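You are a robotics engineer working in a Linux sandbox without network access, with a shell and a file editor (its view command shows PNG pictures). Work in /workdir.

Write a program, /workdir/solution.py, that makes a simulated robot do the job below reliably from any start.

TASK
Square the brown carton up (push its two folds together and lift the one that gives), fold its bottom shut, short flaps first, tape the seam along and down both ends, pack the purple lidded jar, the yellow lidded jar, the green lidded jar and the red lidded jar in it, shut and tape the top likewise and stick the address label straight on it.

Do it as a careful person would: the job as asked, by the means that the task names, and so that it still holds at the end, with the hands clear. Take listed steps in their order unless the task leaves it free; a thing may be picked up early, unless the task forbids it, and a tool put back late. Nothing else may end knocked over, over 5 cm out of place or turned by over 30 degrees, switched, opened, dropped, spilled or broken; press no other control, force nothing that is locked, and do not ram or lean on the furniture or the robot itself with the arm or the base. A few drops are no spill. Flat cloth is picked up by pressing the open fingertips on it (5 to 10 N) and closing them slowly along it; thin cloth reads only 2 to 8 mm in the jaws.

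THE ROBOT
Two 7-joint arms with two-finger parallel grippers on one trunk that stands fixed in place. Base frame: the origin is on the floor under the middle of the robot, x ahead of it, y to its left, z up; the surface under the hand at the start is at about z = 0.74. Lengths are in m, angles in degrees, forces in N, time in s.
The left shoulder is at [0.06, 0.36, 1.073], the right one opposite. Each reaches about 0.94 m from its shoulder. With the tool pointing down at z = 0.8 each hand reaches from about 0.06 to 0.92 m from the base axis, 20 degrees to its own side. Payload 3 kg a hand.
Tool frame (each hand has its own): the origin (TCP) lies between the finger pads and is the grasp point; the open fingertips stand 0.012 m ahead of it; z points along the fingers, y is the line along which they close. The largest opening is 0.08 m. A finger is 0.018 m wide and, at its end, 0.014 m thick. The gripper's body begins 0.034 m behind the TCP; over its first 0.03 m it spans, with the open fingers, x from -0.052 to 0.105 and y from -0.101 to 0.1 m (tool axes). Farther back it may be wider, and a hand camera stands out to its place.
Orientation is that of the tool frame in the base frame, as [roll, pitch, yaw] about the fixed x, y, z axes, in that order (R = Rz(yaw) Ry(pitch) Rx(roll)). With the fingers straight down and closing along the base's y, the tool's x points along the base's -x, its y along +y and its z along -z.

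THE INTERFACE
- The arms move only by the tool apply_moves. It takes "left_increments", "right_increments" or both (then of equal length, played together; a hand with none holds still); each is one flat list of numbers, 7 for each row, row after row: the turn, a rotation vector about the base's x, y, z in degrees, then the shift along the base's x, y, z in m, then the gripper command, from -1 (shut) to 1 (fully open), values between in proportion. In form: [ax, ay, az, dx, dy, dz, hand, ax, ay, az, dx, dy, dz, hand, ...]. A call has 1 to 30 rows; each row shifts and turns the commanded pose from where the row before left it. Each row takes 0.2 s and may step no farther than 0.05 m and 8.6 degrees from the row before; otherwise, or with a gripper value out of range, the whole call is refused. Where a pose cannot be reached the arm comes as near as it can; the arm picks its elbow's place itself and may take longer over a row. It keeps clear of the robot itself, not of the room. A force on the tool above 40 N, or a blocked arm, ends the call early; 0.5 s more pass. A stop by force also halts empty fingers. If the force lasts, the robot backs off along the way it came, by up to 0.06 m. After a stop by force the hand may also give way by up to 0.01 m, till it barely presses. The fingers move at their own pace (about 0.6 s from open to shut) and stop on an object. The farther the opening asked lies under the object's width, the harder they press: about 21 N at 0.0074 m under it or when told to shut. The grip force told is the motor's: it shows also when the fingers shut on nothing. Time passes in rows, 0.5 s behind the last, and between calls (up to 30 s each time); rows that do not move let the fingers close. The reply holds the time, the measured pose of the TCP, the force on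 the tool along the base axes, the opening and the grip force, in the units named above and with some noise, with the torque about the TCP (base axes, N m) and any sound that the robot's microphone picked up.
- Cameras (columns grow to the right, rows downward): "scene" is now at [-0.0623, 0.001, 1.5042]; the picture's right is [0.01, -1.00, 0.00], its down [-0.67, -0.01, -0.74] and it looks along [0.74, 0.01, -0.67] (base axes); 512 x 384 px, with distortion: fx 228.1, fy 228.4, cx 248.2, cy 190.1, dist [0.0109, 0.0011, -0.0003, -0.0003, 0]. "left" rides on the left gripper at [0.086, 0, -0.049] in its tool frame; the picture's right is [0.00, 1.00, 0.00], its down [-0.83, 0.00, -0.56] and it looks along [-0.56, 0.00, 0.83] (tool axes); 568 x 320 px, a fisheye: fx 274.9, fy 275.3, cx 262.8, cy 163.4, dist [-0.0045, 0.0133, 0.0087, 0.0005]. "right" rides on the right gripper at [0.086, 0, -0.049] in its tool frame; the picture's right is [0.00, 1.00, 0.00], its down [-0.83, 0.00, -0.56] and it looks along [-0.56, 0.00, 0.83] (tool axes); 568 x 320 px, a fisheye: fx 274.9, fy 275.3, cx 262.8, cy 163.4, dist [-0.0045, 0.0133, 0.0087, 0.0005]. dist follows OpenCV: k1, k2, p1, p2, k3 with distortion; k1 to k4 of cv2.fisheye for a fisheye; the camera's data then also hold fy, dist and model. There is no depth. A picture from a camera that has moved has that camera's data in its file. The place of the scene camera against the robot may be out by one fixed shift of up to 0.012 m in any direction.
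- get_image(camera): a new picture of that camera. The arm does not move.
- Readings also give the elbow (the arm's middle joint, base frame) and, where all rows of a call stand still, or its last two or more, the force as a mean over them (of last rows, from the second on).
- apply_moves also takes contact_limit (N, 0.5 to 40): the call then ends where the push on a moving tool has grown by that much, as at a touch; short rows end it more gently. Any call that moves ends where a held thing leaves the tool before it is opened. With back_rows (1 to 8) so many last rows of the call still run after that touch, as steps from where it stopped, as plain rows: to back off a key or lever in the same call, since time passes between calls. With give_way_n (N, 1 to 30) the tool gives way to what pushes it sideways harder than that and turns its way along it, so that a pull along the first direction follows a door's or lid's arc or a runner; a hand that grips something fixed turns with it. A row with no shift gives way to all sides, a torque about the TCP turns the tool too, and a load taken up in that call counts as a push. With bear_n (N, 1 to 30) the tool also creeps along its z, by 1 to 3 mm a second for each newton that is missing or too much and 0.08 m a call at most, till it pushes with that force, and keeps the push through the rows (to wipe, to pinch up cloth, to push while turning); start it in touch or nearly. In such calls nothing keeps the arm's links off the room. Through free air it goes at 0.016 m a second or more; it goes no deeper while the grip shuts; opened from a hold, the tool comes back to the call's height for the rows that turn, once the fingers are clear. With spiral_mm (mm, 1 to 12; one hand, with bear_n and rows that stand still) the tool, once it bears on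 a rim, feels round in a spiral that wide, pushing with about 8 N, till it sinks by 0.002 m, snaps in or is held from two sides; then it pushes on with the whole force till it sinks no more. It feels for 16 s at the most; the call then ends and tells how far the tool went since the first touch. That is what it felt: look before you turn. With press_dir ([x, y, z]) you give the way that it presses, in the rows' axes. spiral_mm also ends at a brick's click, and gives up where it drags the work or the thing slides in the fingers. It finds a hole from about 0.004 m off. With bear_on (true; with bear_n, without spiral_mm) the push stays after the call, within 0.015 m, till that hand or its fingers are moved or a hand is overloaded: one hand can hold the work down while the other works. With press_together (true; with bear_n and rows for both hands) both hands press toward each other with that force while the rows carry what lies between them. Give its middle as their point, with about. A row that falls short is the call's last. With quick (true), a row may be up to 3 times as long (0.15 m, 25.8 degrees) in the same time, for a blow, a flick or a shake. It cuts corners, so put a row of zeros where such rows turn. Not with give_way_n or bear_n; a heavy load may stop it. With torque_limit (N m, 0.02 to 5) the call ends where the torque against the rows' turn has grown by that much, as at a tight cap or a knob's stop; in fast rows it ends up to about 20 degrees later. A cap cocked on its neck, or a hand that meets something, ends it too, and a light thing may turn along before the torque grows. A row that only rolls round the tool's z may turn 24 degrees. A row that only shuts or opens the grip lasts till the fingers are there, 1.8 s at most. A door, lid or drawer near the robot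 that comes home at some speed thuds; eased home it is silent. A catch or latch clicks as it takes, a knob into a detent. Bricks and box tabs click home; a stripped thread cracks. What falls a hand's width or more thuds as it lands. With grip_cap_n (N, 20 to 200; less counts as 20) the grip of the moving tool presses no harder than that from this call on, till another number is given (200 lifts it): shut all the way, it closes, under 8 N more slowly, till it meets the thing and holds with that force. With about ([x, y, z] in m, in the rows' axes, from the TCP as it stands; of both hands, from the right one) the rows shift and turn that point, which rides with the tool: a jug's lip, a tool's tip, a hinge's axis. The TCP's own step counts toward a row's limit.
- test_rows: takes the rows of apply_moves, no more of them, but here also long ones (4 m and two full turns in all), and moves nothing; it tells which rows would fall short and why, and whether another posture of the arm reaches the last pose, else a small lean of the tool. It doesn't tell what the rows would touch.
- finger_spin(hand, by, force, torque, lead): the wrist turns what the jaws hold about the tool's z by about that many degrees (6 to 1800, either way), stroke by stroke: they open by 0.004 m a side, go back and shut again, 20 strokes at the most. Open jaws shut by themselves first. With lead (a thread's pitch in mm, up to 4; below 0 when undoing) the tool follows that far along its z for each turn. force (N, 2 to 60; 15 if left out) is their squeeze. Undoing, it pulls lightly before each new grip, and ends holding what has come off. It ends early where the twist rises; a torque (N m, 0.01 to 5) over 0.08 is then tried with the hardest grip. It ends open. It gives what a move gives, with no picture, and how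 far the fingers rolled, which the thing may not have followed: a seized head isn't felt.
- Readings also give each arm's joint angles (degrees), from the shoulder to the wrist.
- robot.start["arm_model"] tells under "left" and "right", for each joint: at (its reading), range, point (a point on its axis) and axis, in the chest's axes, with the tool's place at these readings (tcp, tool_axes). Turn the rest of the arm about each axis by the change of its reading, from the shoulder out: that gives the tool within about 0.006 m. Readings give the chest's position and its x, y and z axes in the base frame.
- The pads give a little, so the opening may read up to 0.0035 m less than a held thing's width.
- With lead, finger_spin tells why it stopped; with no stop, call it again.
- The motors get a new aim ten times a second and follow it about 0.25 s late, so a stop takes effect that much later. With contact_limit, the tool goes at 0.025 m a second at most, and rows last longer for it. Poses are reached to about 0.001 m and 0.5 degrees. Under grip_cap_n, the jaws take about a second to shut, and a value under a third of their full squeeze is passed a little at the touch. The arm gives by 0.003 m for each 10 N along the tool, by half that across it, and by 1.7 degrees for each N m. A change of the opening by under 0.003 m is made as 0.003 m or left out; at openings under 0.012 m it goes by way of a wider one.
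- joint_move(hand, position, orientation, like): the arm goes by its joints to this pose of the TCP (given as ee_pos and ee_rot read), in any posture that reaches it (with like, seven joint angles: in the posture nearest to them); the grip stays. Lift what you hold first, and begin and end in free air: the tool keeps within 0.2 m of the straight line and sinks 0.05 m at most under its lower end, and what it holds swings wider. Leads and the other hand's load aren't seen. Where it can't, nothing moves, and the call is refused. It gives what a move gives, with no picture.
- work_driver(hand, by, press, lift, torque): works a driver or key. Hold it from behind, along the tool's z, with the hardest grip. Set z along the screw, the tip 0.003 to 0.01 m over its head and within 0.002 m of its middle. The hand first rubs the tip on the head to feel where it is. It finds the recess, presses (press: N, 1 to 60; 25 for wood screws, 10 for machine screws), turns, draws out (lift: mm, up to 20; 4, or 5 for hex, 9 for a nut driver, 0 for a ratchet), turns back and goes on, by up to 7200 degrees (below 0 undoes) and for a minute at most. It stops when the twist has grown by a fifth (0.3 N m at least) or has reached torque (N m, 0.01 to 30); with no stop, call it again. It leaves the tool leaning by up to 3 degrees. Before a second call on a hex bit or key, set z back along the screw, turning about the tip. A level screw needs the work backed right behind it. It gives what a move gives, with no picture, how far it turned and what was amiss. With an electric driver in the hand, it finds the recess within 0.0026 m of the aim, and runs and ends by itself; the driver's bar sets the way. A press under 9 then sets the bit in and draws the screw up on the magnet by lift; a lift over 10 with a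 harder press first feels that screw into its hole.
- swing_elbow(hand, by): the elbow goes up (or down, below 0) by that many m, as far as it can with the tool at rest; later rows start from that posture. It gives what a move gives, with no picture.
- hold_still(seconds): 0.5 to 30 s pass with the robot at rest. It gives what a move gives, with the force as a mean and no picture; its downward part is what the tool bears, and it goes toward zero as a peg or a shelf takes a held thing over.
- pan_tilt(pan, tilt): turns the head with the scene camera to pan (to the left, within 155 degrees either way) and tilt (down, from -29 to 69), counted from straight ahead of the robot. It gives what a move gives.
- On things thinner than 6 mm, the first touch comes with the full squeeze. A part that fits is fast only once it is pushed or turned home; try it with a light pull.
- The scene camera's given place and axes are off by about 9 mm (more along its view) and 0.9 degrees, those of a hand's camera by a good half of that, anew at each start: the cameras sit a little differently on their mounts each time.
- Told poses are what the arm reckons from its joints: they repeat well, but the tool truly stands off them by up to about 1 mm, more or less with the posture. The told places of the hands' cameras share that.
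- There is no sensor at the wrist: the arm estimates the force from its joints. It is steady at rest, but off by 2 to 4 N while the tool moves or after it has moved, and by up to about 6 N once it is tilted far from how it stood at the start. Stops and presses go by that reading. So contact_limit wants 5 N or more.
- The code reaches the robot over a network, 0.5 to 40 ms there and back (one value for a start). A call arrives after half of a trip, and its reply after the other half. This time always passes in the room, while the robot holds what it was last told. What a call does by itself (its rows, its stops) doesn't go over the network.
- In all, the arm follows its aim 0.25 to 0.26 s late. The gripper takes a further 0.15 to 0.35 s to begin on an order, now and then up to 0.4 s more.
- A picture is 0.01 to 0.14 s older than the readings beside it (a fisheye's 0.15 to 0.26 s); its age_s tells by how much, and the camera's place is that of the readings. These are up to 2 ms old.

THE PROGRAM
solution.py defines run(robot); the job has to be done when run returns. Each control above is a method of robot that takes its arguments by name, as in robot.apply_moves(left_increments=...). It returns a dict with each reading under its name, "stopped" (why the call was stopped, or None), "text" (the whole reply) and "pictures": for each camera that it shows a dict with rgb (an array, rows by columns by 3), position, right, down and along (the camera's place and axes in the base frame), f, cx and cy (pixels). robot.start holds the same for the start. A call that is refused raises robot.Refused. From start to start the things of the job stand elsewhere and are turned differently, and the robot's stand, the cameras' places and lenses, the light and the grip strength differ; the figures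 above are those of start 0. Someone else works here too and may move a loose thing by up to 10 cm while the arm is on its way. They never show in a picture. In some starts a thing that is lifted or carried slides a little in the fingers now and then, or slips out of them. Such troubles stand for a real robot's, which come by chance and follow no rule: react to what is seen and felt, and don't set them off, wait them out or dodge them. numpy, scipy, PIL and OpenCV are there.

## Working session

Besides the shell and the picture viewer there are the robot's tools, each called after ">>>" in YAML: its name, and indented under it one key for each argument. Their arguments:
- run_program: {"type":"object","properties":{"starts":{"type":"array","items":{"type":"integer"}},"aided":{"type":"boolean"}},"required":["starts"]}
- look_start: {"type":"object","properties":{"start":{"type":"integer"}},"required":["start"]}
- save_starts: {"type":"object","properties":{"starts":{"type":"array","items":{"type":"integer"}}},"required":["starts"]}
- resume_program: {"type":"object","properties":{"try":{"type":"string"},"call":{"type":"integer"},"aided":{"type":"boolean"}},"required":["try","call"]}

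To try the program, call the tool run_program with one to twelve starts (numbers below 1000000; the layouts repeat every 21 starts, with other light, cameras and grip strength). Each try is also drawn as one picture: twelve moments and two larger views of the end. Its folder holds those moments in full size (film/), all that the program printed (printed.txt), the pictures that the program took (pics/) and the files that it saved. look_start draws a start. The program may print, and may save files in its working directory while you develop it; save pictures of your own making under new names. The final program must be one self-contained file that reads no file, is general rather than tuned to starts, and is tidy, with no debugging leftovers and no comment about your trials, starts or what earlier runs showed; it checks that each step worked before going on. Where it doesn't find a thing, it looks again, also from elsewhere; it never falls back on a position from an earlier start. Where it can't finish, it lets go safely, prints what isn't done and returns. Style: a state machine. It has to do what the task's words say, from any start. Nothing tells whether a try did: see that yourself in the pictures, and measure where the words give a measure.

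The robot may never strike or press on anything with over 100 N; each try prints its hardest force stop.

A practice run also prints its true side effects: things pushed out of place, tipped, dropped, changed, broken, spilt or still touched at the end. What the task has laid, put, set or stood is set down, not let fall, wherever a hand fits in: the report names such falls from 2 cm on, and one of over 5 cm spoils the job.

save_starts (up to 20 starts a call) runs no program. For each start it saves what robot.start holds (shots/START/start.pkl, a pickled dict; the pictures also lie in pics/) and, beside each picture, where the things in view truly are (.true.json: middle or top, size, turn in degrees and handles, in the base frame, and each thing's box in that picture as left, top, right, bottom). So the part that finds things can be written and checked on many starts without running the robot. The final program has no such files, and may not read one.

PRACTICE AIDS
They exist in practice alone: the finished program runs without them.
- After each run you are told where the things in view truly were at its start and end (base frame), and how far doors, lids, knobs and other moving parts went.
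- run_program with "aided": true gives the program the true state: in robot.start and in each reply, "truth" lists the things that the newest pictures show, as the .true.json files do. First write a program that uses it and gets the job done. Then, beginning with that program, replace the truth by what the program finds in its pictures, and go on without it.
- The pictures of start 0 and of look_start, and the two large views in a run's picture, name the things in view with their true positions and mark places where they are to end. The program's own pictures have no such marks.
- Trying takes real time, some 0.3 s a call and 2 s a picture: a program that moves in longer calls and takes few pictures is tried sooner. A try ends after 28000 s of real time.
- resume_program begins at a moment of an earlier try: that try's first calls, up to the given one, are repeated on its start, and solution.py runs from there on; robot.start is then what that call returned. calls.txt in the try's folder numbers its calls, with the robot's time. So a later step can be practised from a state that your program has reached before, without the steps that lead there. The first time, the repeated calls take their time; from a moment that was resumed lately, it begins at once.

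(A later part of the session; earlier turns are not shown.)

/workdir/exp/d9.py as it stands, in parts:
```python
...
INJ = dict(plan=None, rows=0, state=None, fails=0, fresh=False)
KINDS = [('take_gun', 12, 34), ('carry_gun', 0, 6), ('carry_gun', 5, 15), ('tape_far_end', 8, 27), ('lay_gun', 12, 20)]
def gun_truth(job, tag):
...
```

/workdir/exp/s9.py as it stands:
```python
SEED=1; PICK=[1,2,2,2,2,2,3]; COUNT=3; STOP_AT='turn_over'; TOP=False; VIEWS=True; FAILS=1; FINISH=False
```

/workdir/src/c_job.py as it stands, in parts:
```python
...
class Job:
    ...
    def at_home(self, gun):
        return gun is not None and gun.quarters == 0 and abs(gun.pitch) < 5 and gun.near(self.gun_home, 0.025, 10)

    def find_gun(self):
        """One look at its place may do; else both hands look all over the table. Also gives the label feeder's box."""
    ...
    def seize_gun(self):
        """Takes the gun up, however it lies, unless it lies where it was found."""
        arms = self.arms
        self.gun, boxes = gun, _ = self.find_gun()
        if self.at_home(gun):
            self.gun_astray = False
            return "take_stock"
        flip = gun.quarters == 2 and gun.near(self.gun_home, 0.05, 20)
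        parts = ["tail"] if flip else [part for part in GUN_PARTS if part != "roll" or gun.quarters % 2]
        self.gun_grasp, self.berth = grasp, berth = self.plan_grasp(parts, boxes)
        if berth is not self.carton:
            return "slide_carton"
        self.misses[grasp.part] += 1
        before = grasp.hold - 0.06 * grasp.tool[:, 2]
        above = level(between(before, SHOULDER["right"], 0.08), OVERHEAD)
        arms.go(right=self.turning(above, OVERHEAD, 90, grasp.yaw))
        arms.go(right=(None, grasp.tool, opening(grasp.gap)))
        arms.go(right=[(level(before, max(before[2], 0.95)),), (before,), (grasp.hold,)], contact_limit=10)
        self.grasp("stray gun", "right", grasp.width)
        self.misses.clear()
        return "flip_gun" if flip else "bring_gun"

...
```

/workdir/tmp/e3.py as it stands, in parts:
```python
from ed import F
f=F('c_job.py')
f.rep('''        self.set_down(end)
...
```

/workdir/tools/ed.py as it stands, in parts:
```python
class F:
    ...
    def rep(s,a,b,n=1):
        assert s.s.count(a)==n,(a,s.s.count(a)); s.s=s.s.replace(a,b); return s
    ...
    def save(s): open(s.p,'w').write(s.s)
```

```bash
cd /workdir; cd tools; cat > /tmp/e1.py <<'EOF'
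from ed import F
F('c_job.py').rep("""        self.gun, boxes = gun, _ = self.find_gun()
        if self.at_home(gun):""","""        gun, boxes = self.find_gun()
        self.gun = gun
        if self.at_home(gun):""").save()
EOF
PYTHONPATH=.:$PYTHONPATH python3 /tmp/e1.py; cd ..
echo "SEED=1; PICK=[1,2,2,2,2,2,3]; COUNT=1; STOP_AT='turn_over'; TOP=False; VIEWS=False; FAILS=4; FINISH=False" > exp/s9.py
sed -i "s/('tape_far_end', 8, 27)/('tape_far_end', 2, 12)/" exp/d9.py
python3 tools/build.py strict=0 keep=0 x=exp/s9.py,exp/d9.py; cat tools/story.py; sed -n 1,283p src/dev.py | head -150
```

```text
#!/usr/bin/env python3
"""story.py run [starts]: one-line story of the gun recovery per start"""
import sys,glob,re
for d in sorted(glob.glob(f'/workdir/runs/{int(sys.argv[1]):03d}_*')):
    if len(sys.argv)>2 and d.split('start')[1] not in sys.argv[2:]: continue
    out=[];on=False
    for l in open(d+'/log.txt'):
        l=l.strip().replace(', ',',')
        if l.startswith(('INJECTED','RANDOM','DRILL ')) : out.append('\n   '+l[:70]); on=True
        elif l.startswith('GUNTRUTH'): out.append('T'+l[8:])
        elif l.startswith('SETBACK'):
            on=True
            if 'INJ' not in l: out.append('!!'+re.sub(r'stopped in |\(right hand\)|the force on the tool passed its limit at|\(the readings.*|; the comm.*|the ','',l[8:])[:60])
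        elif l.startswith('== ') and on:
            s=l.split()[1]
            if s in ('flip_gun','bring_gun','trail_gun','drag_gun','return_gun'): out.append(s[:-4])
            if s in ('hold_shut','check_tape','turn_over'): out.append('OK:'+s); on=False
        elif l.startswith('GUN ') and on: out.append('G'+' '.join(l.split()[1:4]).replace(' ypr ',''))
        elif 'Error' in l: out.append(l)
    print(d.split('_')[-1],' '.join(out))


# ================================================================ DEV HARNESS (never in the final program)
import sys, pickle, base64, builtins, inspect, json, time


def log(*a):
    with open('log.txt', 'a') as f:
        builtins.print(*a, file=f)


def r1(a, n=1):
    return [round(float(x), n) for x in a]


HAND_BOXES = dict(body=((-0.032, -0.1, -0.105), (0.032, 0.1, -0.034)), box=((-0.052, -0.035, -0.10), (-0.03, 0.035, -0.034)),
                  stalk=((0.03, -0.02, -0.075), (0.105, 0.02, -0.034)), wrist=((-0.045, -0.045, -0.27), (0.045, 0.045, -0.10)))


def box_points(lo, hi):
    g = [np.linspace(a, b, max(2, int((b - a) / 0.02) + 1)) for a, b in zip(lo, hi)]
    return np.array(np.meshgrid(*g)).reshape(3, -1).T


HAND_PTS = {k: box_points(*b) for k, b in HAND_BOXES.items()}


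def box_dist(P, lo, hi):
    return np.linalg.norm(np.maximum(0, np.maximum(np.array(lo) - P, P - np.array(hi))), axis=1).min()


def clearances(before, kw, things):
    worst = {}
    poses = {}
    n = 1
    for h in HANDS:
        p, R = vec(*before[h + '_ee_pos']), Rotation.from_euler('xyz', before[h + '_ee_rot'], degrees=True).as_matrix()
        poses[h] = [(p, R)]
        for row in np.reshape(kw.get(h + '_increments', []), (-1, 7)):
            p, R = p + row[3:6], Rotation.from_rotvec(row[:3], degrees=True).as_matrix() @ R
            poses[h].append((p, R))
        n = max(n, len(poses[h]))
    obst = {'table': (vec(0.95, 0, 0.72), np.eye(3), vec(0.4, 0.7, 0.02)), 'leaflet': (vec(1.0, 0, 0.85), np.eye(3), vec(0.04, 0.25, 0.12))}
    for name, t in things.items():
        if 'jar' in name or 'label' in name or 'gun' in name:
            if t['centre'][2] < 0.82 and t.get('size'):
                obst[name.split()[0] if 'jar' in name else name.split()[-1]] = (vec(*t['centre']), rot(Z, t['yaw']), vec(*t['size']) / 2)
    for i in range(n):
        P = {h: poses[h][min(i, len(poses[h]) - 1)] for h in HANDS}
        for h in HANDS:
            if len(poses[h]) == 1:
                continue
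            o = HANDS[1 - HANDS.index(h)]
            for part, pts in HAND_PTS.items():
                W = pts @ P[h][1].T + P[h][0]
                L = (W - P[o][0]) @ P[o][1]
                for other, b in HAND_BOXES.items():
                    k = 'hands'
                    d = box_dist(L, *b)
                    if d < worst.get(k, (9,))[0]:
                        worst[k] = (d, f'{h[0]}.{part}-{other}')
                for k, (c, R, half) in obst.items():
                    d = box_dist((W - c) @ R, -half, half)
                    if d < worst.get(k, (9,))[0]:
                        worst[k] = (d, f'{h[0]}.{part}')
    return ' '.join(f'[{k} {w} {d * 1000:.0f}]' for k, (d, w) in worst.items() if d < (0.02 if k == 'hands' else 0.012) and not (k == 'gun' and w[0] == 'r'))


class Proxy:
    """counts and logs the calls; keeps the truth"""

    def __init__(s, robot, first):
        s.r, s.n, s.start, s.Refused = robot, first, robot.start, robot.Refused
        s.things = {t['name']: t for t in robot.start.get('truth') or []}
        s.fresh = set()
        s.job = None

    def __getattr__(s, name):
        def f(**kw):
            where = [f'{x.function}:{x.lineno}' for x in inspect.stack(0)[1:8]
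                     if x.function not in ('call', 'go', 'move', 'both', 'f', 'run', 'set_grip', 'swing', 'wait', 'shoot', 'work', 'bear_down')][:1]
            s.n += 1
            near = clearances(s.job.arms.reading, kw, s.things) if name == 'apply_moves' else ''
            try:
                r = getattr(s.r, name)(**kw)
            except s.r.Refused as e:
                log(s.n, name, where, 'REFUSED', e)
                raise
            for t in r.get('truth') or []:
                s.things[t['name']] = t
                s.fresh.add(t['name'])
            if name == 'hold_still' and kw['seconds'] < 1:
                return r
            if name == 'get_image':
                p = dict(r['pictures'][kw['camera']])
                rec = dict(n=s.n, cam=kw['camera'], pic=p, truth=r.get('truth'), where=where, state=s.job and s.job.state,
                           reading={k: v for k, v in s.job.arms.reading.items() if k not in ('pictures', 'truth', 'text', 'arm_model')})
                rec['pic']['rgb'] = cv2.imencode('.png', np.ascontiguousarray(p['rgb']))[1].tobytes()
                if KEEP:
                    pickle.dump(rec, open(f'view_{s.n:04d}.pkl', 'wb'))
                return r
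            hs = [h for h in HANDS if h + '_increments' in kw or kw.get('hand') == h] or HANDS
            line = f"{s.n} t{r['time']:.0f} {where[0] if where else name}"
            for h in hs:
                line += (f" |{h[0].upper()} {r1(1000 * vec(*r[h + '_ee_pos']), None)} F{r1(r[h + '_wrist_force'])} g{r[h + '_finger_gap'] * 1000:.1f}")
                q = r[h + '_joint angles']
                m = np.minimum(np.array(q) - [-164, -99, -164, 6, -164, -33, -209], np.array([164, 99, 164, 174, 164, 179, 119]) - q)
                if VERBOSE or m.min() < 12:
                    line += f" q{r1(q, None)}"
                tq = vec(*r[h + '_wrist_torque'])
                if np.abs(tq).max() > 0.5:
                    line += f" T{r1(tq, 2)}"
            line = line.replace(', ', ',')
            for l in r['text'].splitlines():
                if l.startswith('heard') or 'reach' in l:
                    line += ' >> ' + l[:150]
            if r['stopped']:
                line += ' STOP ' + str(r['stopped'])
            log(line + (' NEAR ' + near if near else ''))
            return r
        return f


def abbreviate(P, names):
    c = P.things.get('brown carton', {})
    s = f"c={c.get('centre')} yaw={c.get('yaw')} tilt={c.get('tilt')} "
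    s += ' '.join(''.join(w[0] if w != 'back' else 'k' for w in n.split()[2:]) + '=' + str(round(t['now']))
                  for n, t in sorted(P.things.items()) if 'now' in t and 'carton' in n and n in names)
    return s


def plain(v):
    if isinstance(v, Grasp):
        return ('__grasp__', *v)
    if isinstance(v, Load):
        return ('__load__', *v)
    if isinstance(v, (Flat, Carton, Gun)):
        return ('__obj__', type(v).__name__, dict(v.__dict__))
    return v


NOTES = []


def note(*a):
    if a[0] == 'plan':
        g, b = a[2:]
        return log(f'   PLAN cost {a[1]:.1f}', *((g.part, f'own {g.cost:.1f} gap {g.gap * 1000:.0f} yaw {g.yaw:.0f} rev {g.reverse} z{r1(g.tool[:, 2], 2)} berth {r1(b.lid[:2] * 1000, None)}') if g else ()))
    NOTES.append(a)
```

>>> run_program:
  starts: [2,3,4,6,7,8]
  aided: true

```text
start 2: the program ran to its end; ended at 391 s after 244 calls; force stops 0; side effects: none; picture: runs/088_start2/film.png
truly, at the start (base frame, m): brown carton middle [0.735, 0.008, 0.742], turned -83.0 degrees; purple lidded jar middle [0.752, 0.287, 0.782], turned -87.0 degrees; brown carton inside top [0.691, 0.003, 0.813], turned -83.0 degrees; yellow lidded jar middle [0.769, 0.199, 0.782], turned -69.0 degrees; green lidded jar middle [0.836, 0.303, 0.782], turned -74.0 degrees; red lidded jar middle [0.854, 0.215, 0.782], turned -91.0 degrees; address label middle [0.851, -0.284, 0.815], turned -87.0 degrees; brown carton back bottom flap middle [0.665, -0.141, 0.751], turned to 0.0 degrees (shut 90.0, open 0.0); brown carton back wall middle [0.751, -0.131, 0.751], turned to 178.0 degrees (shut 90.0, open 0.0); parcel board middle [0.803, 0.251, 0.745], turned -79.0 degrees; brown carton front bottom flap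 middle [0.649, -0.002, 0.742], turned to 0.0 degrees (shut 90.0, open 0.0); red tape gun middle [0.737, -0.429, 0.769], turned 11.0 degrees; brown carton left bottom flap middle [0.65, 0.024, 0.748], turned to 0.0 degrees (shut 90.0, open 0.0); brown carton back top flap middle [0.837, -0.121, 0.751], turned to 0.0 degrees (shut 90.0, open 0.0); label feeder middle [0.877, -0.283, 0.777], turned -87.0 degrees; brown carton left wall middle [0.732, 0.033, 0.748], turned to 2.0 degrees (shut 90.0, open 0.0)
truly, at the end (base frame, m): brown carton middle [0.634, -0.142, 0.861], turned -5.0 degrees; purple lidded jar middle [0.752, 0.287, 0.782], turned -87.0 degrees; brown carton inside top [0.639, -0.07, 0.906], turned -5.0 degrees; yellow lidded jar middle [0.769, 0.199, 0.782], turned -69.0 degrees; green lidded jar middle [0.836, 0.303, 0.782], turned -74.0 degrees; red lidded jar middle [0.854, 0.215, 0.782], turned -91.0 degrees; address label middle [0.851, -0.284, 0.815], turned -87.0 degrees; brown carton back bottom flap middle [0.649, -0.027, 0.934], turned to 52.6 degrees (shut 90.0, open 0.0); brown carton right bottom flap middle [0.703, -0.074, 0.909], turned to 88.6 degrees (shut 90.0, open 0.0); brown carton back wall middle [0.651, 0.001, 0.861], turned to 92.4 degrees (shut 90.0, open 0.0); brown carton right wall middle [0.739, -0.078, 0.861], turned to 87.6 degrees (shut 90.0, open 0.0); brown carton front bottom flap middle [0.636, -0.113, 0.934], turned to 52.7 degrees (shut 90.0, open 0.0); brown carton left bottom flap middle [0.581, -0.067, 0.909], turned to 88.6 degrees (shut 90.0, open 0.0); brown carton back top flap middle [0.651, 0.0, 0.775], turned to 1.5 degrees (shut 90.0, open 0.0); parcel board middle [0.803, 0.251, 0.745], turned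 -79.0 degrees; brown carton right top flap middle [0.739, -0.078, 0.779], turned to 0.0 degrees (shut 90.0, open 0.0)
truly, parts that move: brown carton back bottom flap turns from 90 (shut) to 0 (open) degrees: 0 at the start, -88.9 to 90.3 on the way, 52.6 at the end; brown carton back wall turns from 90 (shut) to 0 (open) degrees: 178 at the start, 46.8 to 178 on the way, 92.4 at the end; brown carton front bottom flap turns from 90 (shut) to 0 (open) degrees: 0 at the start, -88.7 to 90.3 on the way, 52.7 at the end; brown carton left bottom flap turns from 90 (shut) to 0 (open) degrees: 0 at the start, 0 to 103.6 on the way, 88.6 at the end; brown carton back top flap turns from 90 (shut) to 0 (open) degrees: 0 at the start, -1.3 to 1.5 on the way, 1.5 at the end; brown carton left wall turns from 90 (shut) to 0 (open) degrees: 2 at the start, 2 to 89.4 on the way, 87.6 at the end; brown carton right bottom flap turns from 90 (shut) to 0 (open) degrees: -0 at the start, -0 to 100.5 on the way, 88.6 at the end; brown carton left top flap turns from 90 (shut) to 0 (open) degrees: 0 at the start, 0 to 0 on the way, -0 at the end
Setback in carry_gun: INJ: the held thing left the tool
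Setback in seize_gun: the left hand fell short of its aim
Setback in seize_gun: the left hand fell short of its aim
Setback in seize_gun: the left hand fell short of its aim
Setback in seize_gun: the left hand fell short of its aim

start 3: the program ran to its end; ended at 395 s after 239 calls; force stops 0; side effects: none; picture: runs/088_start3/film.png
truly, at the start (base frame, m): brown carton middle [0.722, -0.006, 0.742], turned -103.0 degrees; purple lidded jar middle [0.748, 0.287, 0.782], turned -85.0 degrees; brown carton inside top [0.678, 0.004, 0.813], turned -103.0 degrees; yellow lidded jar middle [0.768, 0.199, 0.782], turned -67.0 degrees; green lidded jar middle [0.832, 0.306, 0.782], turned -72.0 degrees; red lidded jar middle [0.852, 0.218, 0.782], turned -89.0 degrees; address label middle [0.848, -0.295, 0.815], turned -93.0 degrees; brown carton back wall middle [0.69, -0.142, 0.751], turned to 178.0 degrees (shut 90.0, open 0.0); brown carton back bottom flap middle [0.606, -0.123, 0.751], turned to 0.0 degrees (shut 90.0, open 0.0); brown carton right bottom flap middle [0.604, -0.148, 0.744], turned to -0.0 degrees (shut 90.0, open 0.0); brown carton back top flap middle [0.774, -0.162, 0.751], turned to 0.0 degrees (shut 90.0, open 0.0); brown carton left wall middle [0.727, 0.018, 0.748], turned to 2.0 degrees (shut 90.0, open 0.0); brown carton front bottom flap middle [0.637, 0.014, 0.742], turned to 0.0 degrees (shut 90.0, open 0.0); brown carton left bottom flap middle [0.647, 0.037, 0.748], turned to 0.0 degrees (shut 90.0, open 0.0); brown carton front top flap middle [0.806, -0.026, 0.742], turned to 0.0 degrees (shut 90.0, open 0.0); brown carton left top flap middle [0.807, 0.0, 0.748], turned to 0.0 degrees (shut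 90.0, open 0.0)
truly, at the end (base frame, m): brown carton middle [0.641, -0.139, 0.861], turned -3.0 degrees; purple lidded jar middle [0.748, 0.287, 0.782], turned -85.0 degrees; brown carton inside top [0.644, -0.068, 0.906], turned -3.0 degrees; yellow lidded jar middle [0.768, 0.199, 0.782], turned -67.0 degrees; green lidded jar middle [0.832, 0.306, 0.782], turned -72.0 degrees; red lidded jar middle [0.852, 0.218, 0.782], turned -89.0 degrees; address label middle [0.848, -0.295, 0.815], turned -93.0 degrees; brown carton back bottom flap middle [0.652, -0.025, 0.934], turned to 52.6 degrees (shut 90.0, open 0.0); brown carton right bottom flap middle [0.708, -0.07, 0.909], turned to 88.6 degrees (shut 90.0, open 0.0); brown carton back wall middle [0.654, 0.004, 0.861], turned to 92.4 degrees (shut 90.0, open 0.0); brown carton right wall middle [0.744, -0.073, 0.861], turned to 87.6 degrees (shut 90.0, open 0.0); brown carton front bottom flap middle [0.642, -0.111, 0.934], turned to 52.7 degrees (shut 90.0, open 0.0); brown carton left bottom flap middle [0.586, -0.066, 0.909], turned to 88.6 degrees (shut 90.0, open 0.0); brown carton back top flap middle [0.654, 0.003, 0.775], turned to 1.4 degrees (shut 90.0, open 0.0); parcel board middle [0.8, 0.253, 0.745], turned -77.0 degrees; brown carton right top flap middle [0.743, -0.073, 0.779], turned to 0.8 degrees (shut 90.0, open 0.0)
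truly, parts that move: brown carton back wall turns from 90 (shut) to 0 (open) degrees: 178 at the start, 47.2 to 178 on the way, 92.4 at the end; brown carton back bottom flap turns from 90 (shut) to 0 (open) degrees: 0 at the start, -88.5 to 90.3 on the way, 52.6 at the end; brown carton right bottom flap turns from 90 (shut) to 0 (open) degrees: -0 at the start, -0 to 97.4 on the way, 88.6 at the end; brown carton back top flap turns from 90 (shut) to 0 (open) degrees: 0 at the start, -0.7 to 3.5 on the way, 1.4 at the end; brown carton left wall turns from 90 (shut) to 0 (open) degrees: 2 at the start, 2 to 88.9 on the way, 87.6 at the end; brown carton front bottom flap turns from 90 (shut) to 0 (open) degrees: 0 at the start, -87 to 90.3 on the way, 52.7 at the end; brown carton left bottom flap turns from 90 (shut) to 0 (open) degrees: 0 at the start, 0 to 103.1 on the way, 88.6 at the end; brown carton front top flap turns from 90 (shut) to 0 (open) degrees: 0 at the start, -2 to 5.4 on the way, 0.3 at the end
Setback in carry_gun: INJ: the held thing left the tool
Setback in seize_gun: the left hand fell short of its aim
Setback in seize_gun: the left hand fell short of its aim
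Setback in seize_gun: the left hand fell short of its aim
Setback in seize_gun: the left hand fell short of its aim

start 4: the program ran to its end; ended at 389 s after 234 calls; force stops 0; side effects: none; picture: runs/088_start4/film.png
truly, at the start (base frame, m): purple lidded jar middle [0.756, 0.294, 0.782], turned -98.0 degrees; brown carton inside top [0.667, 0.041, 0.813], turned -99.0 degrees; yellow lidded jar middle [0.756, 0.204, 0.782], turned -80.0 degrees; green lidded jar middle [0.842, 0.293, 0.782], turned -85.0 degrees; red lidded jar middle [0.842, 0.203, 0.782], turned -102.0 degrees; address label middle [0.828, -0.273, 0.815], turned -88.0 degrees; brown carton back bottom flap middle [0.604, -0.091, 0.751], turned to 0.0 degrees (shut 90.0, open 0.0); brown carton back wall middle [0.69, -0.104, 0.751], turned to 178.0 degrees (shut 90.0, open 0.0); brown carton back top flap middle [0.775, -0.118, 0.751], turned to 0.0 degrees (shut 90.0, open 0.0); brown carton front bottom flap middle [0.626, 0.047, 0.742], turned to 0.0 degrees (shut 90.0, open 0.0); brown carton left bottom flap middle [0.634, 0.071, 0.748], turned to 0.0 degrees (shut 90.0, open 0.0); brown carton left wall middle [0.715, 0.059, 0.748], turned to 2.0 degrees (shut 90.0, open 0.0); label feeder middle [0.854, -0.272, 0.777], turned -88.0 degrees; brown carton front top flap middle [0.797, 0.02, 0.742], turned to 0.0 degrees (shut 90.0, open 0.0); brown carton left top flap middle [0.797, 0.046, 0.748], turned to 0.0 degrees (shut 90.0, open 0.0); red tape gun middle [0.75, -0.452, 0.769], turned 12.0 degrees
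truly, at the end (base frame, m): brown carton middle [0.636, -0.142, 0.861], turned -5.0 degrees; purple lidded jar middle [0.756, 0.294, 0.782], turned -98.0 degrees; brown carton inside top [0.643, -0.071, 0.906], turned -5.0 degrees; yellow lidded jar middle [0.756, 0.204, 0.782], turned -80.0 degrees; green lidded jar middle [0.842, 0.293, 0.782], turned -85.0 degrees; red lidded jar middle [0.842, 0.203, 0.782], turned -102.0 degrees; address label middle [0.828, -0.273, 0.815], turned -88.0 degrees; brown carton back bottom flap middle [0.652, -0.028, 0.934], turned to 52.4 degrees (shut 90.0, open 0.0); brown carton right bottom flap middle [0.706, -0.076, 0.909], turned to 88.4 degrees (shut 90.0, open 0.0); brown carton back wall middle [0.654, 0.0, 0.861], turned to 92.0 degrees (shut 90.0, open 0.0); brown carton right wall middle [0.742, -0.08, 0.861], turned to 88.0 degrees (shut 90.0, open 0.0); brown carton front bottom flap middle [0.639, -0.114, 0.934], turned to 52.6 degrees (shut 90.0, open 0.0); brown carton left bottom flap middle [0.584, -0.066, 0.909], turned to 88.4 degrees (shut 90.0, open 0.0); brown carton back top flap middle [0.654, -0.001, 0.775], turned to 1.4 degrees (shut 90.0, open 0.0); parcel board middle [0.799, 0.249, 0.745], turned -90.0 degrees; brown carton right top flap middle [0.741, -0.08, 0.779], turned to 1.1 degrees (shut 90.0, open 0.0)
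truly, parts that move: brown carton back bottom flap turns from 90 (shut) to 0 (open) degrees: 0 at the start, -89.3 to 90.6 on the way, 52.4 at the end; brown carton back wall turns from 90 (shut) to 0 (open) degrees: 178 at the start, 47.3 to 178 on the way, 92 at the end; brown carton back top flap turns from 90 (shut) to 0 (open) degrees: 0 at the start, -0.6 to 1.4 on the way, 1.4 at the end; brown carton front bottom flap turns from 90 (shut) to 0 (open) degrees: 0 at the start, -88.8 to 90.3 on the way, 52.6 at the end; brown carton left bottom flap turns from 90 (shut) to 0 (open) degrees: 0 at the start, 0 to 104.7 on the way, 88.4 at the end; brown carton left wall turns from 90 (shut) to 0 (open) degrees: 2 at the start, 2 to 89.2 on the way, 88 at the end; brown carton front top flap turns from 90 (shut) to 0 (open) degrees: 0 at the start, -2.1 to 5.9 on the way, 0.4 at the end; brown carton left top flap turns from 90 (shut) to 0 (open) degrees: 0 at the start, 0 to 0 on the way, -0 at the end
Setback in carry_gun: INJ: the held thing left the tool
Setback in seize_gun: the left hand fell short of its aim
Setback in seize_gun: the left hand fell short of its aim
Setback in seize_gun: the left hand fell short of its aim
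Setback in seize_gun: the left hand fell short of its aim

start 6: the program ran to its end; ended at 387 s after 246 calls; force stops 0; side effects: none; picture: runs/088_start6/film.png
truly, at the start (base frame, m): brown carton middle [0.711, 0.029, 0.742], turned -89.0 degrees; purple lidded jar middle [0.779, 0.29, 0.782], turned -101.0 degrees; brown carton inside top [0.667, 0.028, 0.813], turned -89.0 degrees; yellow lidded jar middle [0.775, 0.2, 0.782], turned -83.0 degrees; green lidded jar middle [0.865, 0.286, 0.782], turned -88.0 degrees; red lidded jar middle [0.861, 0.196, 0.782], turned -105.0 degrees; address label middle [0.825, -0.29, 0.815], turned -83.0 degrees; brown carton back bottom flap middle [0.627, -0.112, 0.751], turned to 0.0 degrees (shut 90.0, open 0.0); brown carton back wall middle [0.713, -0.111, 0.751], turned to 178.0 degrees (shut 90.0, open 0.0); brown carton back top flap middle [0.8, -0.11, 0.751], turned to 0.0 degrees (shut 90.0, open 0.0); label feeder middle [0.851, -0.287, 0.777], turned -83.0 degrees; brown carton front bottom flap middle [0.625, 0.027, 0.742], turned to 0.0 degrees (shut 90.0, open 0.0); brown carton left bottom flap middle [0.629, 0.053, 0.748], turned to 0.0 degrees (shut 90.0, open 0.0); brown carton left wall middle [0.711, 0.054, 0.748], turned to 2.0 degrees (shut 90.0, open 0.0); red tape gun middle [0.762, -0.463, 0.769], turned 17.0 degrees; brown carton front top flap middle [0.798, 0.03, 0.742], turned to 0.0 degrees (shut 90.0, open 0.0)
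truly, at the end (base frame, m): brown carton middle [0.637, -0.147, 0.861], turned -5.0 degrees; purple lidded jar middle [0.779, 0.29, 0.782], turned -101.0 degrees; brown carton inside top [0.643, -0.076, 0.906], turned -5.0 degrees; yellow lidded jar middle [0.775, 0.2, 0.782], turned -83.0 degrees; green lidded jar middle [0.865, 0.286, 0.782], turned -88.0 degrees; red lidded jar middle [0.861, 0.196, 0.782], turned -105.0 degrees; address label middle [0.825, -0.29, 0.815], turned -83.0 degrees; brown carton back bottom flap middle [0.652, -0.033, 0.934], turned to 52.5 degrees (shut 90.0, open 0.0); brown carton right bottom flap middle [0.707, -0.08, 0.909], turned to 88.4 degrees (shut 90.0, open 0.0); brown carton back wall middle [0.655, -0.004, 0.861], turned to 92.0 degrees (shut 90.0, open 0.0); brown carton right wall middle [0.742, -0.085, 0.861], turned to 88.0 degrees (shut 90.0, open 0.0); brown carton front bottom flap middle [0.639, -0.119, 0.934], turned to 52.6 degrees (shut 90.0, open 0.0); brown carton left bottom flap middle [0.585, -0.071, 0.909], turned to 88.4 degrees (shut 90.0, open 0.0); parcel board middle [0.82, 0.243, 0.745], turned -93.0 degrees; brown carton back top flap middle [0.655, -0.005, 0.775], turned to 1.5 degrees (shut 90.0, open 0.0); brown carton right top flap middle [0.742, -0.085, 0.779], turned to 0.2 degrees (shut 90.0, open 0.0)
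truly, parts that move: brown carton back bottom flap turns from 90 (shut) to 0 (open) degrees: 0 at the start, -90 to 90.3 on the way, 52.5 at the end; brown carton back wall turns from 90 (shut) to 0 (open) degrees: 178 at the start, 45.9 to 178 on the way, 92 at the end; brown carton back top flap turns from 90 (shut) to 0 (open) degrees: 0 at the start, -1.5 to 1.8 on the way, 1.5 at the end; brown carton front bottom flap turns from 90 (shut) to 0 (open) degrees: 0 at the start, -89 to 90.3 on the way, 52.6 at the end; brown carton left bottom flap turns from 90 (shut) to 0 (open) degrees: 0 at the start, 0 to 103.5 on the way, 88.4 at the end; brown carton left wall turns from 90 (shut) to 0 (open) degrees: 2 at the start, 2 to 90.2 on the way, 88 at the end; brown carton front top flap turns from 90 (shut) to 0 (open) degrees: 0 at the start, -1.9 to 6.3 on the way, 0.5 at the end; brown carton left top flap turns from 90 (shut) to 0 (open) degrees: 0 at the start, 0 to 0 on the way, -0 at the end
Setback in tape_far_end: INJ: the held thing left the tool
Setback in seize_gun: the left hand fell short of its aim
Setback in seize_gun: the left hand fell short of its aim
Setback in seize_gun: the left hand fell short of its aim
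Setback in seize_gun: the left hand fell short of its aim

start 7: the program ran to its end; ended at 387 s after 239 calls; force stops 0; side effects: none; picture: runs/088_start7/film.png
truly, at the start (base frame, m): brown carton middle [0.74, 0.024, 0.742], turned -95.0 degrees; purple lidded jar middle [0.762, 0.287, 0.782], turned -100.0 degrees; brown carton inside top [0.695, 0.027, 0.813], turned -95.0 degrees; yellow lidded jar middle [0.759, 0.197, 0.782], turned -82.0 degrees; green lidded jar middle [0.848, 0.283, 0.782], turned -87.0 degrees; red lidded jar middle [0.845, 0.194, 0.782], turned -104.0 degrees; address label middle [0.83, -0.277, 0.815], turned -90.0 degrees; brown carton back bottom flap middle [0.642, -0.109, 0.751], turned to 0.0 degrees (shut 90.0, open 0.0); brown carton back wall middle [0.729, -0.116, 0.751], turned to 178.0 degrees (shut 90.0, open 0.0); brown carton front bottom flap middle [0.654, 0.031, 0.742], turned to 0.0 degrees (shut 90.0, open 0.0); brown carton left bottom flap middle [0.66, 0.055, 0.748], turned to 0.0 degrees (shut 90.0, open 0.0); parcel board middle [0.804, 0.24, 0.745], turned -92.0 degrees; brown carton back top flap middle [0.815, -0.123, 0.751], turned to 0.0 degrees (shut 90.0, open 0.0); brown carton left wall middle [0.742, 0.049, 0.748], turned to 2.0 degrees (shut 90.0, open 0.0); label feeder middle [0.856, -0.277, 0.777], turned -90.0 degrees; brown carton front top flap middle [0.826, 0.017, 0.742], turned to 0.0 degrees (shut 90.0, open 0.0)
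truly, at the end (base frame, m): brown carton middle [0.635, -0.151, 0.861], turned -5.0 degrees; purple lidded jar middle [0.762, 0.287, 0.782], turned -100.0 degrees; brown carton inside top [0.642, -0.079, 0.906], turned -5.0 degrees; yellow lidded jar middle [0.759, 0.197, 0.782], turned -82.0 degrees; green lidded jar middle [0.848, 0.283, 0.782], turned -87.0 degrees; red lidded jar middle [0.845, 0.194, 0.782], turned -104.0 degrees; address label middle [0.83, -0.277, 0.815], turned -90.0 degrees; brown carton back bottom flap middle [0.652, -0.037, 0.934], turned to 52.6 degrees (shut 90.0, open 0.0); brown carton right bottom flap middle [0.706, -0.084, 0.909], turned to 88.6 degrees (shut 90.0, open 0.0); brown carton back wall middle [0.655, -0.008, 0.861], turned to 92.6 degrees (shut 90.0, open 0.0); brown carton right wall middle [0.741, -0.089, 0.861], turned to 87.4 degrees (shut 90.0, open 0.0); brown carton front bottom flap middle [0.638, -0.123, 0.934], turned to 52.8 degrees (shut 90.0, open 0.0); brown carton left bottom flap middle [0.584, -0.075, 0.909], turned to 88.6 degrees (shut 90.0, open 0.0); parcel board middle [0.804, 0.24, 0.745], turned -92.0 degrees; brown carton back top flap middle [0.655, -0.009, 0.775], turned to 0.7 degrees (shut 90.0, open 0.0); brown carton right top flap middle [0.741, -0.089, 0.779], turned to 0.0 degrees (shut 90.0, open 0.0)
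truly, parts that move: brown carton back bottom flap turns from 90 (shut) to 0 (open) degrees: 0 at the start, -89.1 to 90.6 on the way, 52.6 at the end; brown carton back wall turns from 90 (shut) to 0 (open) degrees: 178 at the start, 47.5 to 178 on the way, 92.6 at the end; brown carton front bottom flap turns from 90 (shut) to 0 (open) degrees: 0 at the start, -89.7 to 90.3 on the way, 52.8 at the end; brown carton left bottom flap turns from 90 (shut) to 0 (open) degrees: 0 at the start, 0 to 103.9 on the way, 88.6 at the end; brown carton back top flap turns from 90 (shut) to 0 (open) degrees: 0 at the start, -2.2 to 1 on the way, 0.7 at the end; brown carton left wall turns from 90 (shut) to 0 (open) degrees: 2 at the start, 2 to 88.7 on the way, 87.4 at the end; brown carton front top flap turns from 90 (shut) to 0 (open) degrees: 0 at the start, -2.3 to 7.2 on the way, 0.7 at the end; brown carton right bottom flap turns from 90 (shut) to 0 (open) degrees: -0 at the start, -0 to 102.1 on the way, 88.6 at the end
Setback in carry_gun: INJ: the held thing left the tool
Setback in seize_gun: the left hand fell short of its aim
Setback in seize_gun: the left hand fell short of its aim
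Setback in seize_gun: the left hand fell short of its aim
Setback in seize_gun: the left hand fell short of its aim

start 8: the program ran to its end; ended at 390 s after 239 calls; force stops 0; side effects: none; picture: runs/088_start8/film.png
truly, at the start (base frame, m): brown carton middle [0.711, 0.019, 0.742], turned -85.0 degrees; purple lidded jar middle [0.76, 0.311, 0.782], turned -96.0 degrees; brown carton inside top [0.666, 0.015, 0.813], turned -85.0 degrees; yellow lidded jar middle [0.764, 0.221, 0.782], turned -78.0 degrees; green lidded jar middle [0.846, 0.314, 0.782], turned -83.0 degrees; red lidded jar middle [0.85, 0.224, 0.782], turned -100.0 degrees; address label middle [0.836, -0.275, 0.815], turned -99.0 degrees; brown carton back bottom flap middle [0.636, -0.127, 0.751], turned to 0.0 degrees (shut 90.0, open 0.0); brown carton front bottom flap middle [0.625, 0.012, 0.742], turned to 0.0 degrees (shut 90.0, open 0.0); brown carton left bottom flap middle [0.627, 0.037, 0.748], turned to 0.0 degrees (shut 90.0, open 0.0); brown carton back wall middle [0.722, -0.121, 0.751], turned to 178.0 degrees (shut 90.0, open 0.0); brown carton left wall middle [0.709, 0.044, 0.748], turned to 2.0 degrees (shut 90.0, open 0.0); brown carton back top flap middle [0.808, -0.114, 0.751], turned to 0.0 degrees (shut 90.0, open 0.0); brown carton front top flap middle [0.797, 0.026, 0.742], turned to 0.0 degrees (shut 90.0, open 0.0); brown carton left top flap middle [0.791, 0.05, 0.748], turned to 0.0 degrees (shut 90.0, open 0.0); label feeder middle [0.861, -0.279, 0.777], turned -99.0 degrees
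truly, at the end (base frame, m): brown carton middle [0.638, -0.15, 0.861], turned -5.0 degrees; purple lidded jar middle [0.76, 0.311, 0.782], turned -96.0 degrees; brown carton inside top [0.644, -0.079, 0.906], turned -5.0 degrees; yellow lidded jar middle [0.764, 0.221, 0.782], turned -78.0 degrees; green lidded jar middle [0.846, 0.314, 0.782], turned -83.0 degrees; red lidded jar middle [0.85, 0.224, 0.782], turned -100.0 degrees; address label middle [0.836, -0.275, 0.815], turned -99.0 degrees; brown carton back bottom flap middle [0.652, -0.036, 0.934], turned to 52.4 degrees (shut 90.0, open 0.0); brown carton right bottom flap middle [0.707, -0.083, 0.909], turned to 88.3 degrees (shut 90.0, open 0.0); brown carton back wall middle [0.654, -0.008, 0.861], turned to 91.9 degrees (shut 90.0, open 0.0); brown carton right wall middle [0.743, -0.087, 0.861], turned to 88.1 degrees (shut 90.0, open 0.0); brown carton front bottom flap middle [0.64, -0.122, 0.934], turned to 52.5 degrees (shut 90.0, open 0.0); brown carton left bottom flap middle [0.585, -0.075, 0.909], turned to 88.3 degrees (shut 90.0, open 0.0); brown carton back top flap middle [0.654, -0.008, 0.775], turned to 1.2 degrees (shut 90.0, open 0.0); parcel board middle [0.805, 0.267, 0.745], turned -88.0 degrees; brown carton right top flap middle [0.743, -0.087, 0.779], turned to 0.0 degrees (shut 90.0, open 0.0)
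truly, parts that move: brown carton back bottom flap turns from 90 (shut) to 0 (open) degrees: 0 at the start, -89 to 90.6 on the way, 52.4 at the end; brown carton front bottom flap turns from 90 (shut) to 0 (open) degrees: 0 at the start, -89.7 to 90.3 on the way, 52.5 at the end; brown carton left bottom flap turns from 90 (shut) to 0 (open) degrees: 0 at the start, 0 to 103.4 on the way, 88.3 at the end; brown carton back wall turns from 90 (shut) to 0 (open) degrees: 178 at the start, 47.9 to 178 on the way, 91.9 at the end; brown carton left wall turns from 90 (shut) to 0 (open) degrees: 2 at the start, 2 to 88.7 on the way, 88.1 at the end; brown carton back top flap turns from 90 (shut) to 0 (open) degrees: 0 at the start, -2.2 to 1.2 on the way, 1.2 at the end; brown carton front top flap turns from 90 (shut) to 0 (open) degrees: 0 at the start, -0.2 to 6.1 on the way, 0.1 at the end; brown carton left top flap turns from 90 (shut) to 0 (open) degrees: 0 at the start, 0 to 0 on the way, -0 at the end
Setback in carry_gun: INJ: the held thing left the tool
Setback in seize_gun: the left hand fell short of its aim
Setback in seize_gun: the left hand fell short of its aim
Setback in seize_gun: the left hand fell short of its aim
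Setback in seize_gun: the left hand fell short of its aim
```

```bash
cd /workdir; grep -n -A14 "== seize_gun" runs/088_start2/log.txt | head -50 | cut -c1-330; sed -n 150,283p src/dev.py
```

```text
157:== seize_gun (after call 165)
158-   GUNTRUTH dropped views 165..165 stale [750, -187, 769] [836, -149, 769] -166.0 0
159-169 t297 find:1092 |R [601,-420,1000] F[0.6,0.5,-0.6] g80.0
160-   GUN [832,-150,769] ypr [193,0,0] score [[0.62]] 
161-172 t302 find:1092 |L [619,60,1120] F[1.9,-0.4,-0.8] g80.0 |R [661,-450,1080] F[-0.8,0.0,0.6] g80.0
162-176 t306 find:1092 |L [797,121,1080] F[0.2,1.7,-0.7] g80.0 |R [471,-399,1080] F[0.9,0.6,2.6] g80.0
163-180 t308 find:1092 |L [797,121,1080] F[0.5,0.0,-0.2] g80.0 |R [471,-400,1100] F[-0.3,0.0,0.4] g80.0 >> left hand out of reach, approached as far as the arm can: row 1 (row 1: the arm is stretched; short by 0.021 m and 0.0 degrees)
164-SETBACK seize_gun the left hand fell short of its aim
165-   TRUTH carton[634,-142,861]y-5t90 purple[752,287,782]y-87t0 yellow[769,199,782]y-69t0 green[836,303,782]y-74t0 red[854,215,782]y-91t0 label[851,-284,815]y-87t0
166-== recover (after call 183)
167-184 t310 recover:1012 |L [797,121,1080] F[0.6,0.1,0.0] g80.0 |R [471,-400,1100] F[-0.3,0.0,0.5] g80.0
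168-185 t311 withdraw:1029 |L [797,121,1080] F[0.7,0.0,0.0] g80.0 |R [471,-400,1100] F[-0.3,0.1,0.5] g80.0
169-186 t315 withdraw:1037 |L [520,300,1051] F[1.4,-0.7,0.0] g80.0
170-187 t316 withdraw:1037 |R [520,-300,1050] F[0.9,0.2,0.3] g80.0
171-== take_stock (after call 187)
--
174:== seize_gun (after call 191)
175-192 t326 find:1092 |R [600,-420,1000] F[-0.8,1.0,0.4] g80.0
176-   GUN [832,-150,769] ypr [193,0,0] score [[0.62]] 
177-195 t331 find:1092 |L [619,61,1120] F[1.0,0.1,-0.2] g80.0 |R [660,-449,1080] F[-0.3,0.5,-0.2] g80.0
178-199 t336 find:1092 |L [798,122,1079] F[0.6,0.5,-0.4] g80.0 |R [470,-399,1080] F[0.7,-0.8,-0.2] g80.0
179-203 t338 find:1092 |L [798,122,1080] F[0.8,0.5,-0.7] g80.0 |R [470,-399,1101] F[0.2,-0.5,-0.3] g80.0 >> left hand out of reach, approached as far as the arm can: row 1 (row 1: the arm is stretched; short by 0.021 m and 0.0 degrees)
180-SETBACK seize_gun the left hand fell short of its aim
181-   TRUTH carton[634,-142,861]y-5t90 purple[752,287,782]y-87t0 yellow[769,199,782]y-69t0 green[836,303,782]y-74t0 red[854,215,782]y-91t0 label[851,-284,815]y-87t0
182-== recover (after call 206)
183-207 t340 recover:1012 |L [798,122,1080] F[0.7,0.6,-0.7] g80.0 |R [470,-399,1101] F[0.1,-0.4,-0.1] g80.0
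184-208 t341 withdraw:1029 |L [798,122,1080] F[0.9,0.7,-0.6] g80.0 |R [470,-399,1101] F[0.1,-0.4,0.0] g80.0
185-209 t345 withdraw:1037 |L [520,300,1050] F[2.0,-0.3,0.6] g80.0
186-210 t346 withdraw:1037 |R [520,-300,1050] F[-0.3,0.3,0.9] g80.0
187-== take_stock (after call 210)
188-211 t350 find:1092 |L [619,22,1054] F[0.4,1.1,-0.6] g80.0 |R [604,-159,1053] F[1.4,0.5,1.7] g80.0
--
190:== seize_gun (after call 214)
191-215 t355 find:1092 |R [600,-420,1000] F[0.0,-0.1,0.9] g80.0
192-   GUN [832,-149,769] ypr [193,0,0] score [[0.61]] 
193-218 t360 find:1092 |L [621,61,1120] F[1.0,-1.1,-1.3] g80.0 |R [660,-449,1080] F[-1.2,0.1,0.2] g80.0
194-222 t364 find:1092 |L [797,120,1081] F[0.5,1.2,0.1] g80.0 |R [470,-400,1080] F[0.9,-0.1,0.0] g80.0 >> left hand out of reach, approached as far as the arm can: row 11 (row 11: the arm is stretched; short by 0.004 m and 1.0 degrees)
195-SETBACK seize_gun the left hand fell short of its aim
196-   TRUTH carton[634,-142,861]y-5t90 purple[752,287,782]y-87t0 yellow[769,199,782]y-69t0 green[836,303,782]y-74t0 red[854,215,782]y-91t0 label[851,-284,815]y-87t0
197-== recover (after call 225)
198-226 t366 recover:1012 |L [797,119,1081] F[1.0,1.1,-0.3] g80.0 |R [470,-400,1080] F[0.8,-0.4,0.3] g80.0
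199-227 t367 withdraw:1029 |L [797,119,1081] F[1.1,1.2,-0.3] g80.0 |R [470,-400,1080] F[0.8,-0.4,0.2] g80.0
200-228 t371 withdraw:1037 |L [520,300,1050] F[2.2,-1.5,-0.2] g80.0
201-229 t372 withdraw:1037 |R [520,-300,1050] F[-0.2,0.4,1.1] g80.0
202-== take_stock (after call 229)
203-230 t376 find:1092 |L [618,20,1054] F[1.2,1.8,-0.3] g80.0 |R [604,-158,1054] F[0.6,-0.1,0.5] g80.0
204-   CARTON [641,-72] yaw -4.7 skew -2.3 [51,52,81,84] score [[0.36]] ERR [-1.0,-1.5,0.0]
205:== seize_gun (after call 233)
206-234 t381 find:1092 |R [600,-420,1000] F[0.5,1.0,0.5] g80.0
207-   GUN [832,-149,769] ypr [193,0,0] score [[0.61]] 


def true_carton(T, guess):
    walls = ['brown carton', 'brown carton back wall', 'brown carton left wall', 'brown carton right wall']
    f, k, l, r = (vec(*T[n]['centre']) for n in walls)
    mid = (f + k + l + r) / 4
    u = unit(level(r - l, 0)); u *= np.sign(u @ guess.u)
    return mid, math.degrees(math.atan2(u[1], u[0]))


class LogEyes(Eyes):
    """logs what is found, and how far from the truth where there is one"""

    def report(s, method, args, out):
        P = s.arms.robot
        scores = [np.round(np.ravel(n[2]), 2).tolist() if n[0] != 'tape' else round(float(np.min(n[2])), 2) for n in NOTES]
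        NOTES.clear()
        T = {k: v for k, v in P.things.items() if k in P.fresh}
        text, err = str(out), ''
        try:
            if out is not None and method == 'flat':
                text = f'{r1(out.middle[:2] * 1000, None)} yaw {out.yaw:.1f} angle {out.angle:.0f}'
                t = T['brown carton']; err = r1([*(out.middle - t['centre'])[:2] * 1000, out.yaw - t['yaw'] - 90])
            if out is not None and method == 'carton':
                text = f'{r1(out.lid[:2] * 1000, None)} yaw {out.yaw:.1f} skew {out.skew:.1f} {r1(out.flaps.values(), None)}'
                mid, yaw = true_carton(T, out); err = r1([*(out.lid - mid)[:2] * 1000, out.yaw - yaw])
            if out is not None and method == 'jar':
                text = f'{args[1]} {r1(out * 1000, None)}'
                err = r1((out - T[args[1] + ' lidded jar']['centre'] - 0.032 * Z) * 1000)
            if out is not None and method == 'fallen_jar':
                text = f'{args[1]} {r1(out[0] * 1000, None)} yaw {out[1]:.0f}'
                t = T[args[1] + ' lidded jar']
                err = r1([*(out[0] - t['centre']) * 1000, (out[1] - t['yaw'] + 45) % 90 - 45])
            if out is not None and method in ('gun', 'gun_again'):
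                text = f'{r1(out.handle * 1000, None)} ypr {r1([out.yaw, out.pitch, out.roll], None)}'
                t = T['red tape gun']
                err = r1([*(out.at(vec(0.0915, 0.017, 0)) - t['centre']) * 1000, (out.yaw - t['yaw'] + 45) % 90 - 45])
            if out is not None and method == 'label':
                text = f'{r1(out[0][:2] * 1000, None)} yaw {out[1]:.1f}'
                t = T['red tape gun' if method == 'gun' else 'address label']
                err = r1([*(out[0] - t['centre'])[:2] * 1000, (out[1] - t['yaw'] + 45) % 90 - 45])
        except KeyError:
            pass
        if not (method == 'jar' and len(args) > 4 and out is None):
            log(f'   {method.upper()} {text} score {scores}'.replace(', ', ','), f'ERR {err}'.replace(', ', ',') if err else '')
        if KEEP and method not in ('taped', 'handle_seated'):
            pickle.dump(dict(method=method, args=[plain(x) for x in args[1:]], first=P.n - len(s.latest) + 1, last=P.n, out=plain(out),
                             state=P.job.state, things=T, mount=s.mount), open(f'case_{P.n:04d}_{len(T) and method or method}.pkl', 'wb'))
        return out

    def shoot(s, *hands):
        s.arms.robot.fresh = set()
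        return Eyes.shoot(s, *hands)

    def calibrate(s, hand, views):
        ok = Eyes.calibrate(s, hand, views)
        log('   MOUNT', hand, r1(s.mount[hand][:3] * 1000), r1(np.degrees(s.mount[hand][3:]), 2), ok)
        return ok


for _m in ('flat', 'carton', 'jar', 'fallen_jar', 'gun', 'gun_again', 'label', 'taped', 'handle_seated'):
    def _f(s, *a, _m=_m, **k):
        f = Eyes.__dict__[_m]
        return s.report(_m, a, f.__func__(*a, **k) if isinstance(f, staticmethod) else f(s, *a))
    setattr(LogEyes, _m, _f)


def snapshot(job):
    A = job.arms
    keep = {k: v for k, v in job.__dict__.items() if k not in ('arms', 'eyes', 'step')}
    eyes = {k: v for k, v in job.eyes.__dict__.items() if k not in ('arms', 'latest')}
    pickle.dump(dict(n=A.robot.n, job={k: plain(v) for k, v in keep.items()}, eyes={k: plain(v) for k, v in eyes.items()},
                     aim=A.aim, grip=A.grip, things=A.robot.things), open(f'snap_{A.robot.n:04d}_{job.state}.pkl', 'wb'))


def restore(job, S):
    def rich(v):
        if isinstance(v, tuple) and len(v) == 10 and isinstance(v[0], str) and v[0] == '__grasp__':
            return Grasp(*v[1:])
        if isinstance(v, tuple) and len(v) == 5 and isinstance(v[0], str) and v[0] == '__load__':
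            return Load(*v[1:])
        if isinstance(v, tuple) and len(v) == 3 and isinstance(v[0], str) and v[0] == '__obj__':
            o = object.__new__(globals()[v[1]]); o.__dict__.update(v[2]); return o
        return v
    job.__dict__.update({k: rich(v) for k, v in S['job'].items()})
    job.eyes.__dict__.update({k: rich(v) for k, v in S['eyes'].items()})
    job.arms.aim, job.arms.grip = S['aim'], S['grip']
    job.arms.robot.things = {**S['things'], **job.arms.robot.things}


class Halt(BaseException):
    pass


def run(robot):
    S = pickle.loads(base64.b64decode(SNAP)) if SNAP else None
    P = Proxy(robot, S['n'] if S else 0)
    job = Job(P)
    P.job = job
    if EYES:
        job.eyes = globals()[EYES](job.arms)
    if S:
        restore(job, S)
        if job.carton is not None and not hasattr(job.carton, 'shut'):
            job.carton.shut = False
    if BEGIN:
        job.state = BEGIN
    step = job.step
    def stepped():
        log(f'== {job.state} (after call {P.n})' + (f' jut {job.jut * 1000:.1f} hang {job.hanging:.1f}' if job.state in ('tape_near_end', 'return_gun') else ''))
        snapshot(job)
        if job.state == UNTIL:
            raise Halt
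        try:
            return step()
        except Setback as e:
            log('SETBACK', job.state, e)
            P.fresh = set()
            for c in ('left', 'right', 'scene'):
                job.arms.call('get_image', camera=c)
            T = P.things
            log('   TRUTH', ' '.join(f"{k.split()[0 if 'jar' in k else -1]}{r1(1000 * vec(*t['centre']), None)}y{t['yaw']:.0f}t{t['tilt']}".replace(', ', ',')
                                     for k, t in T.items() if k in P.fresh and 'tilt' in t and k.split()[-1] in ('jar', 'gun', 'carton', 'label')))
            if STRICT:
                raise Halt
            raise
    job.step = stepped
    try:
        job.work()
    except Halt:
        pass
    except Exception:
        import traceback
        log(traceback.format_exc())
```

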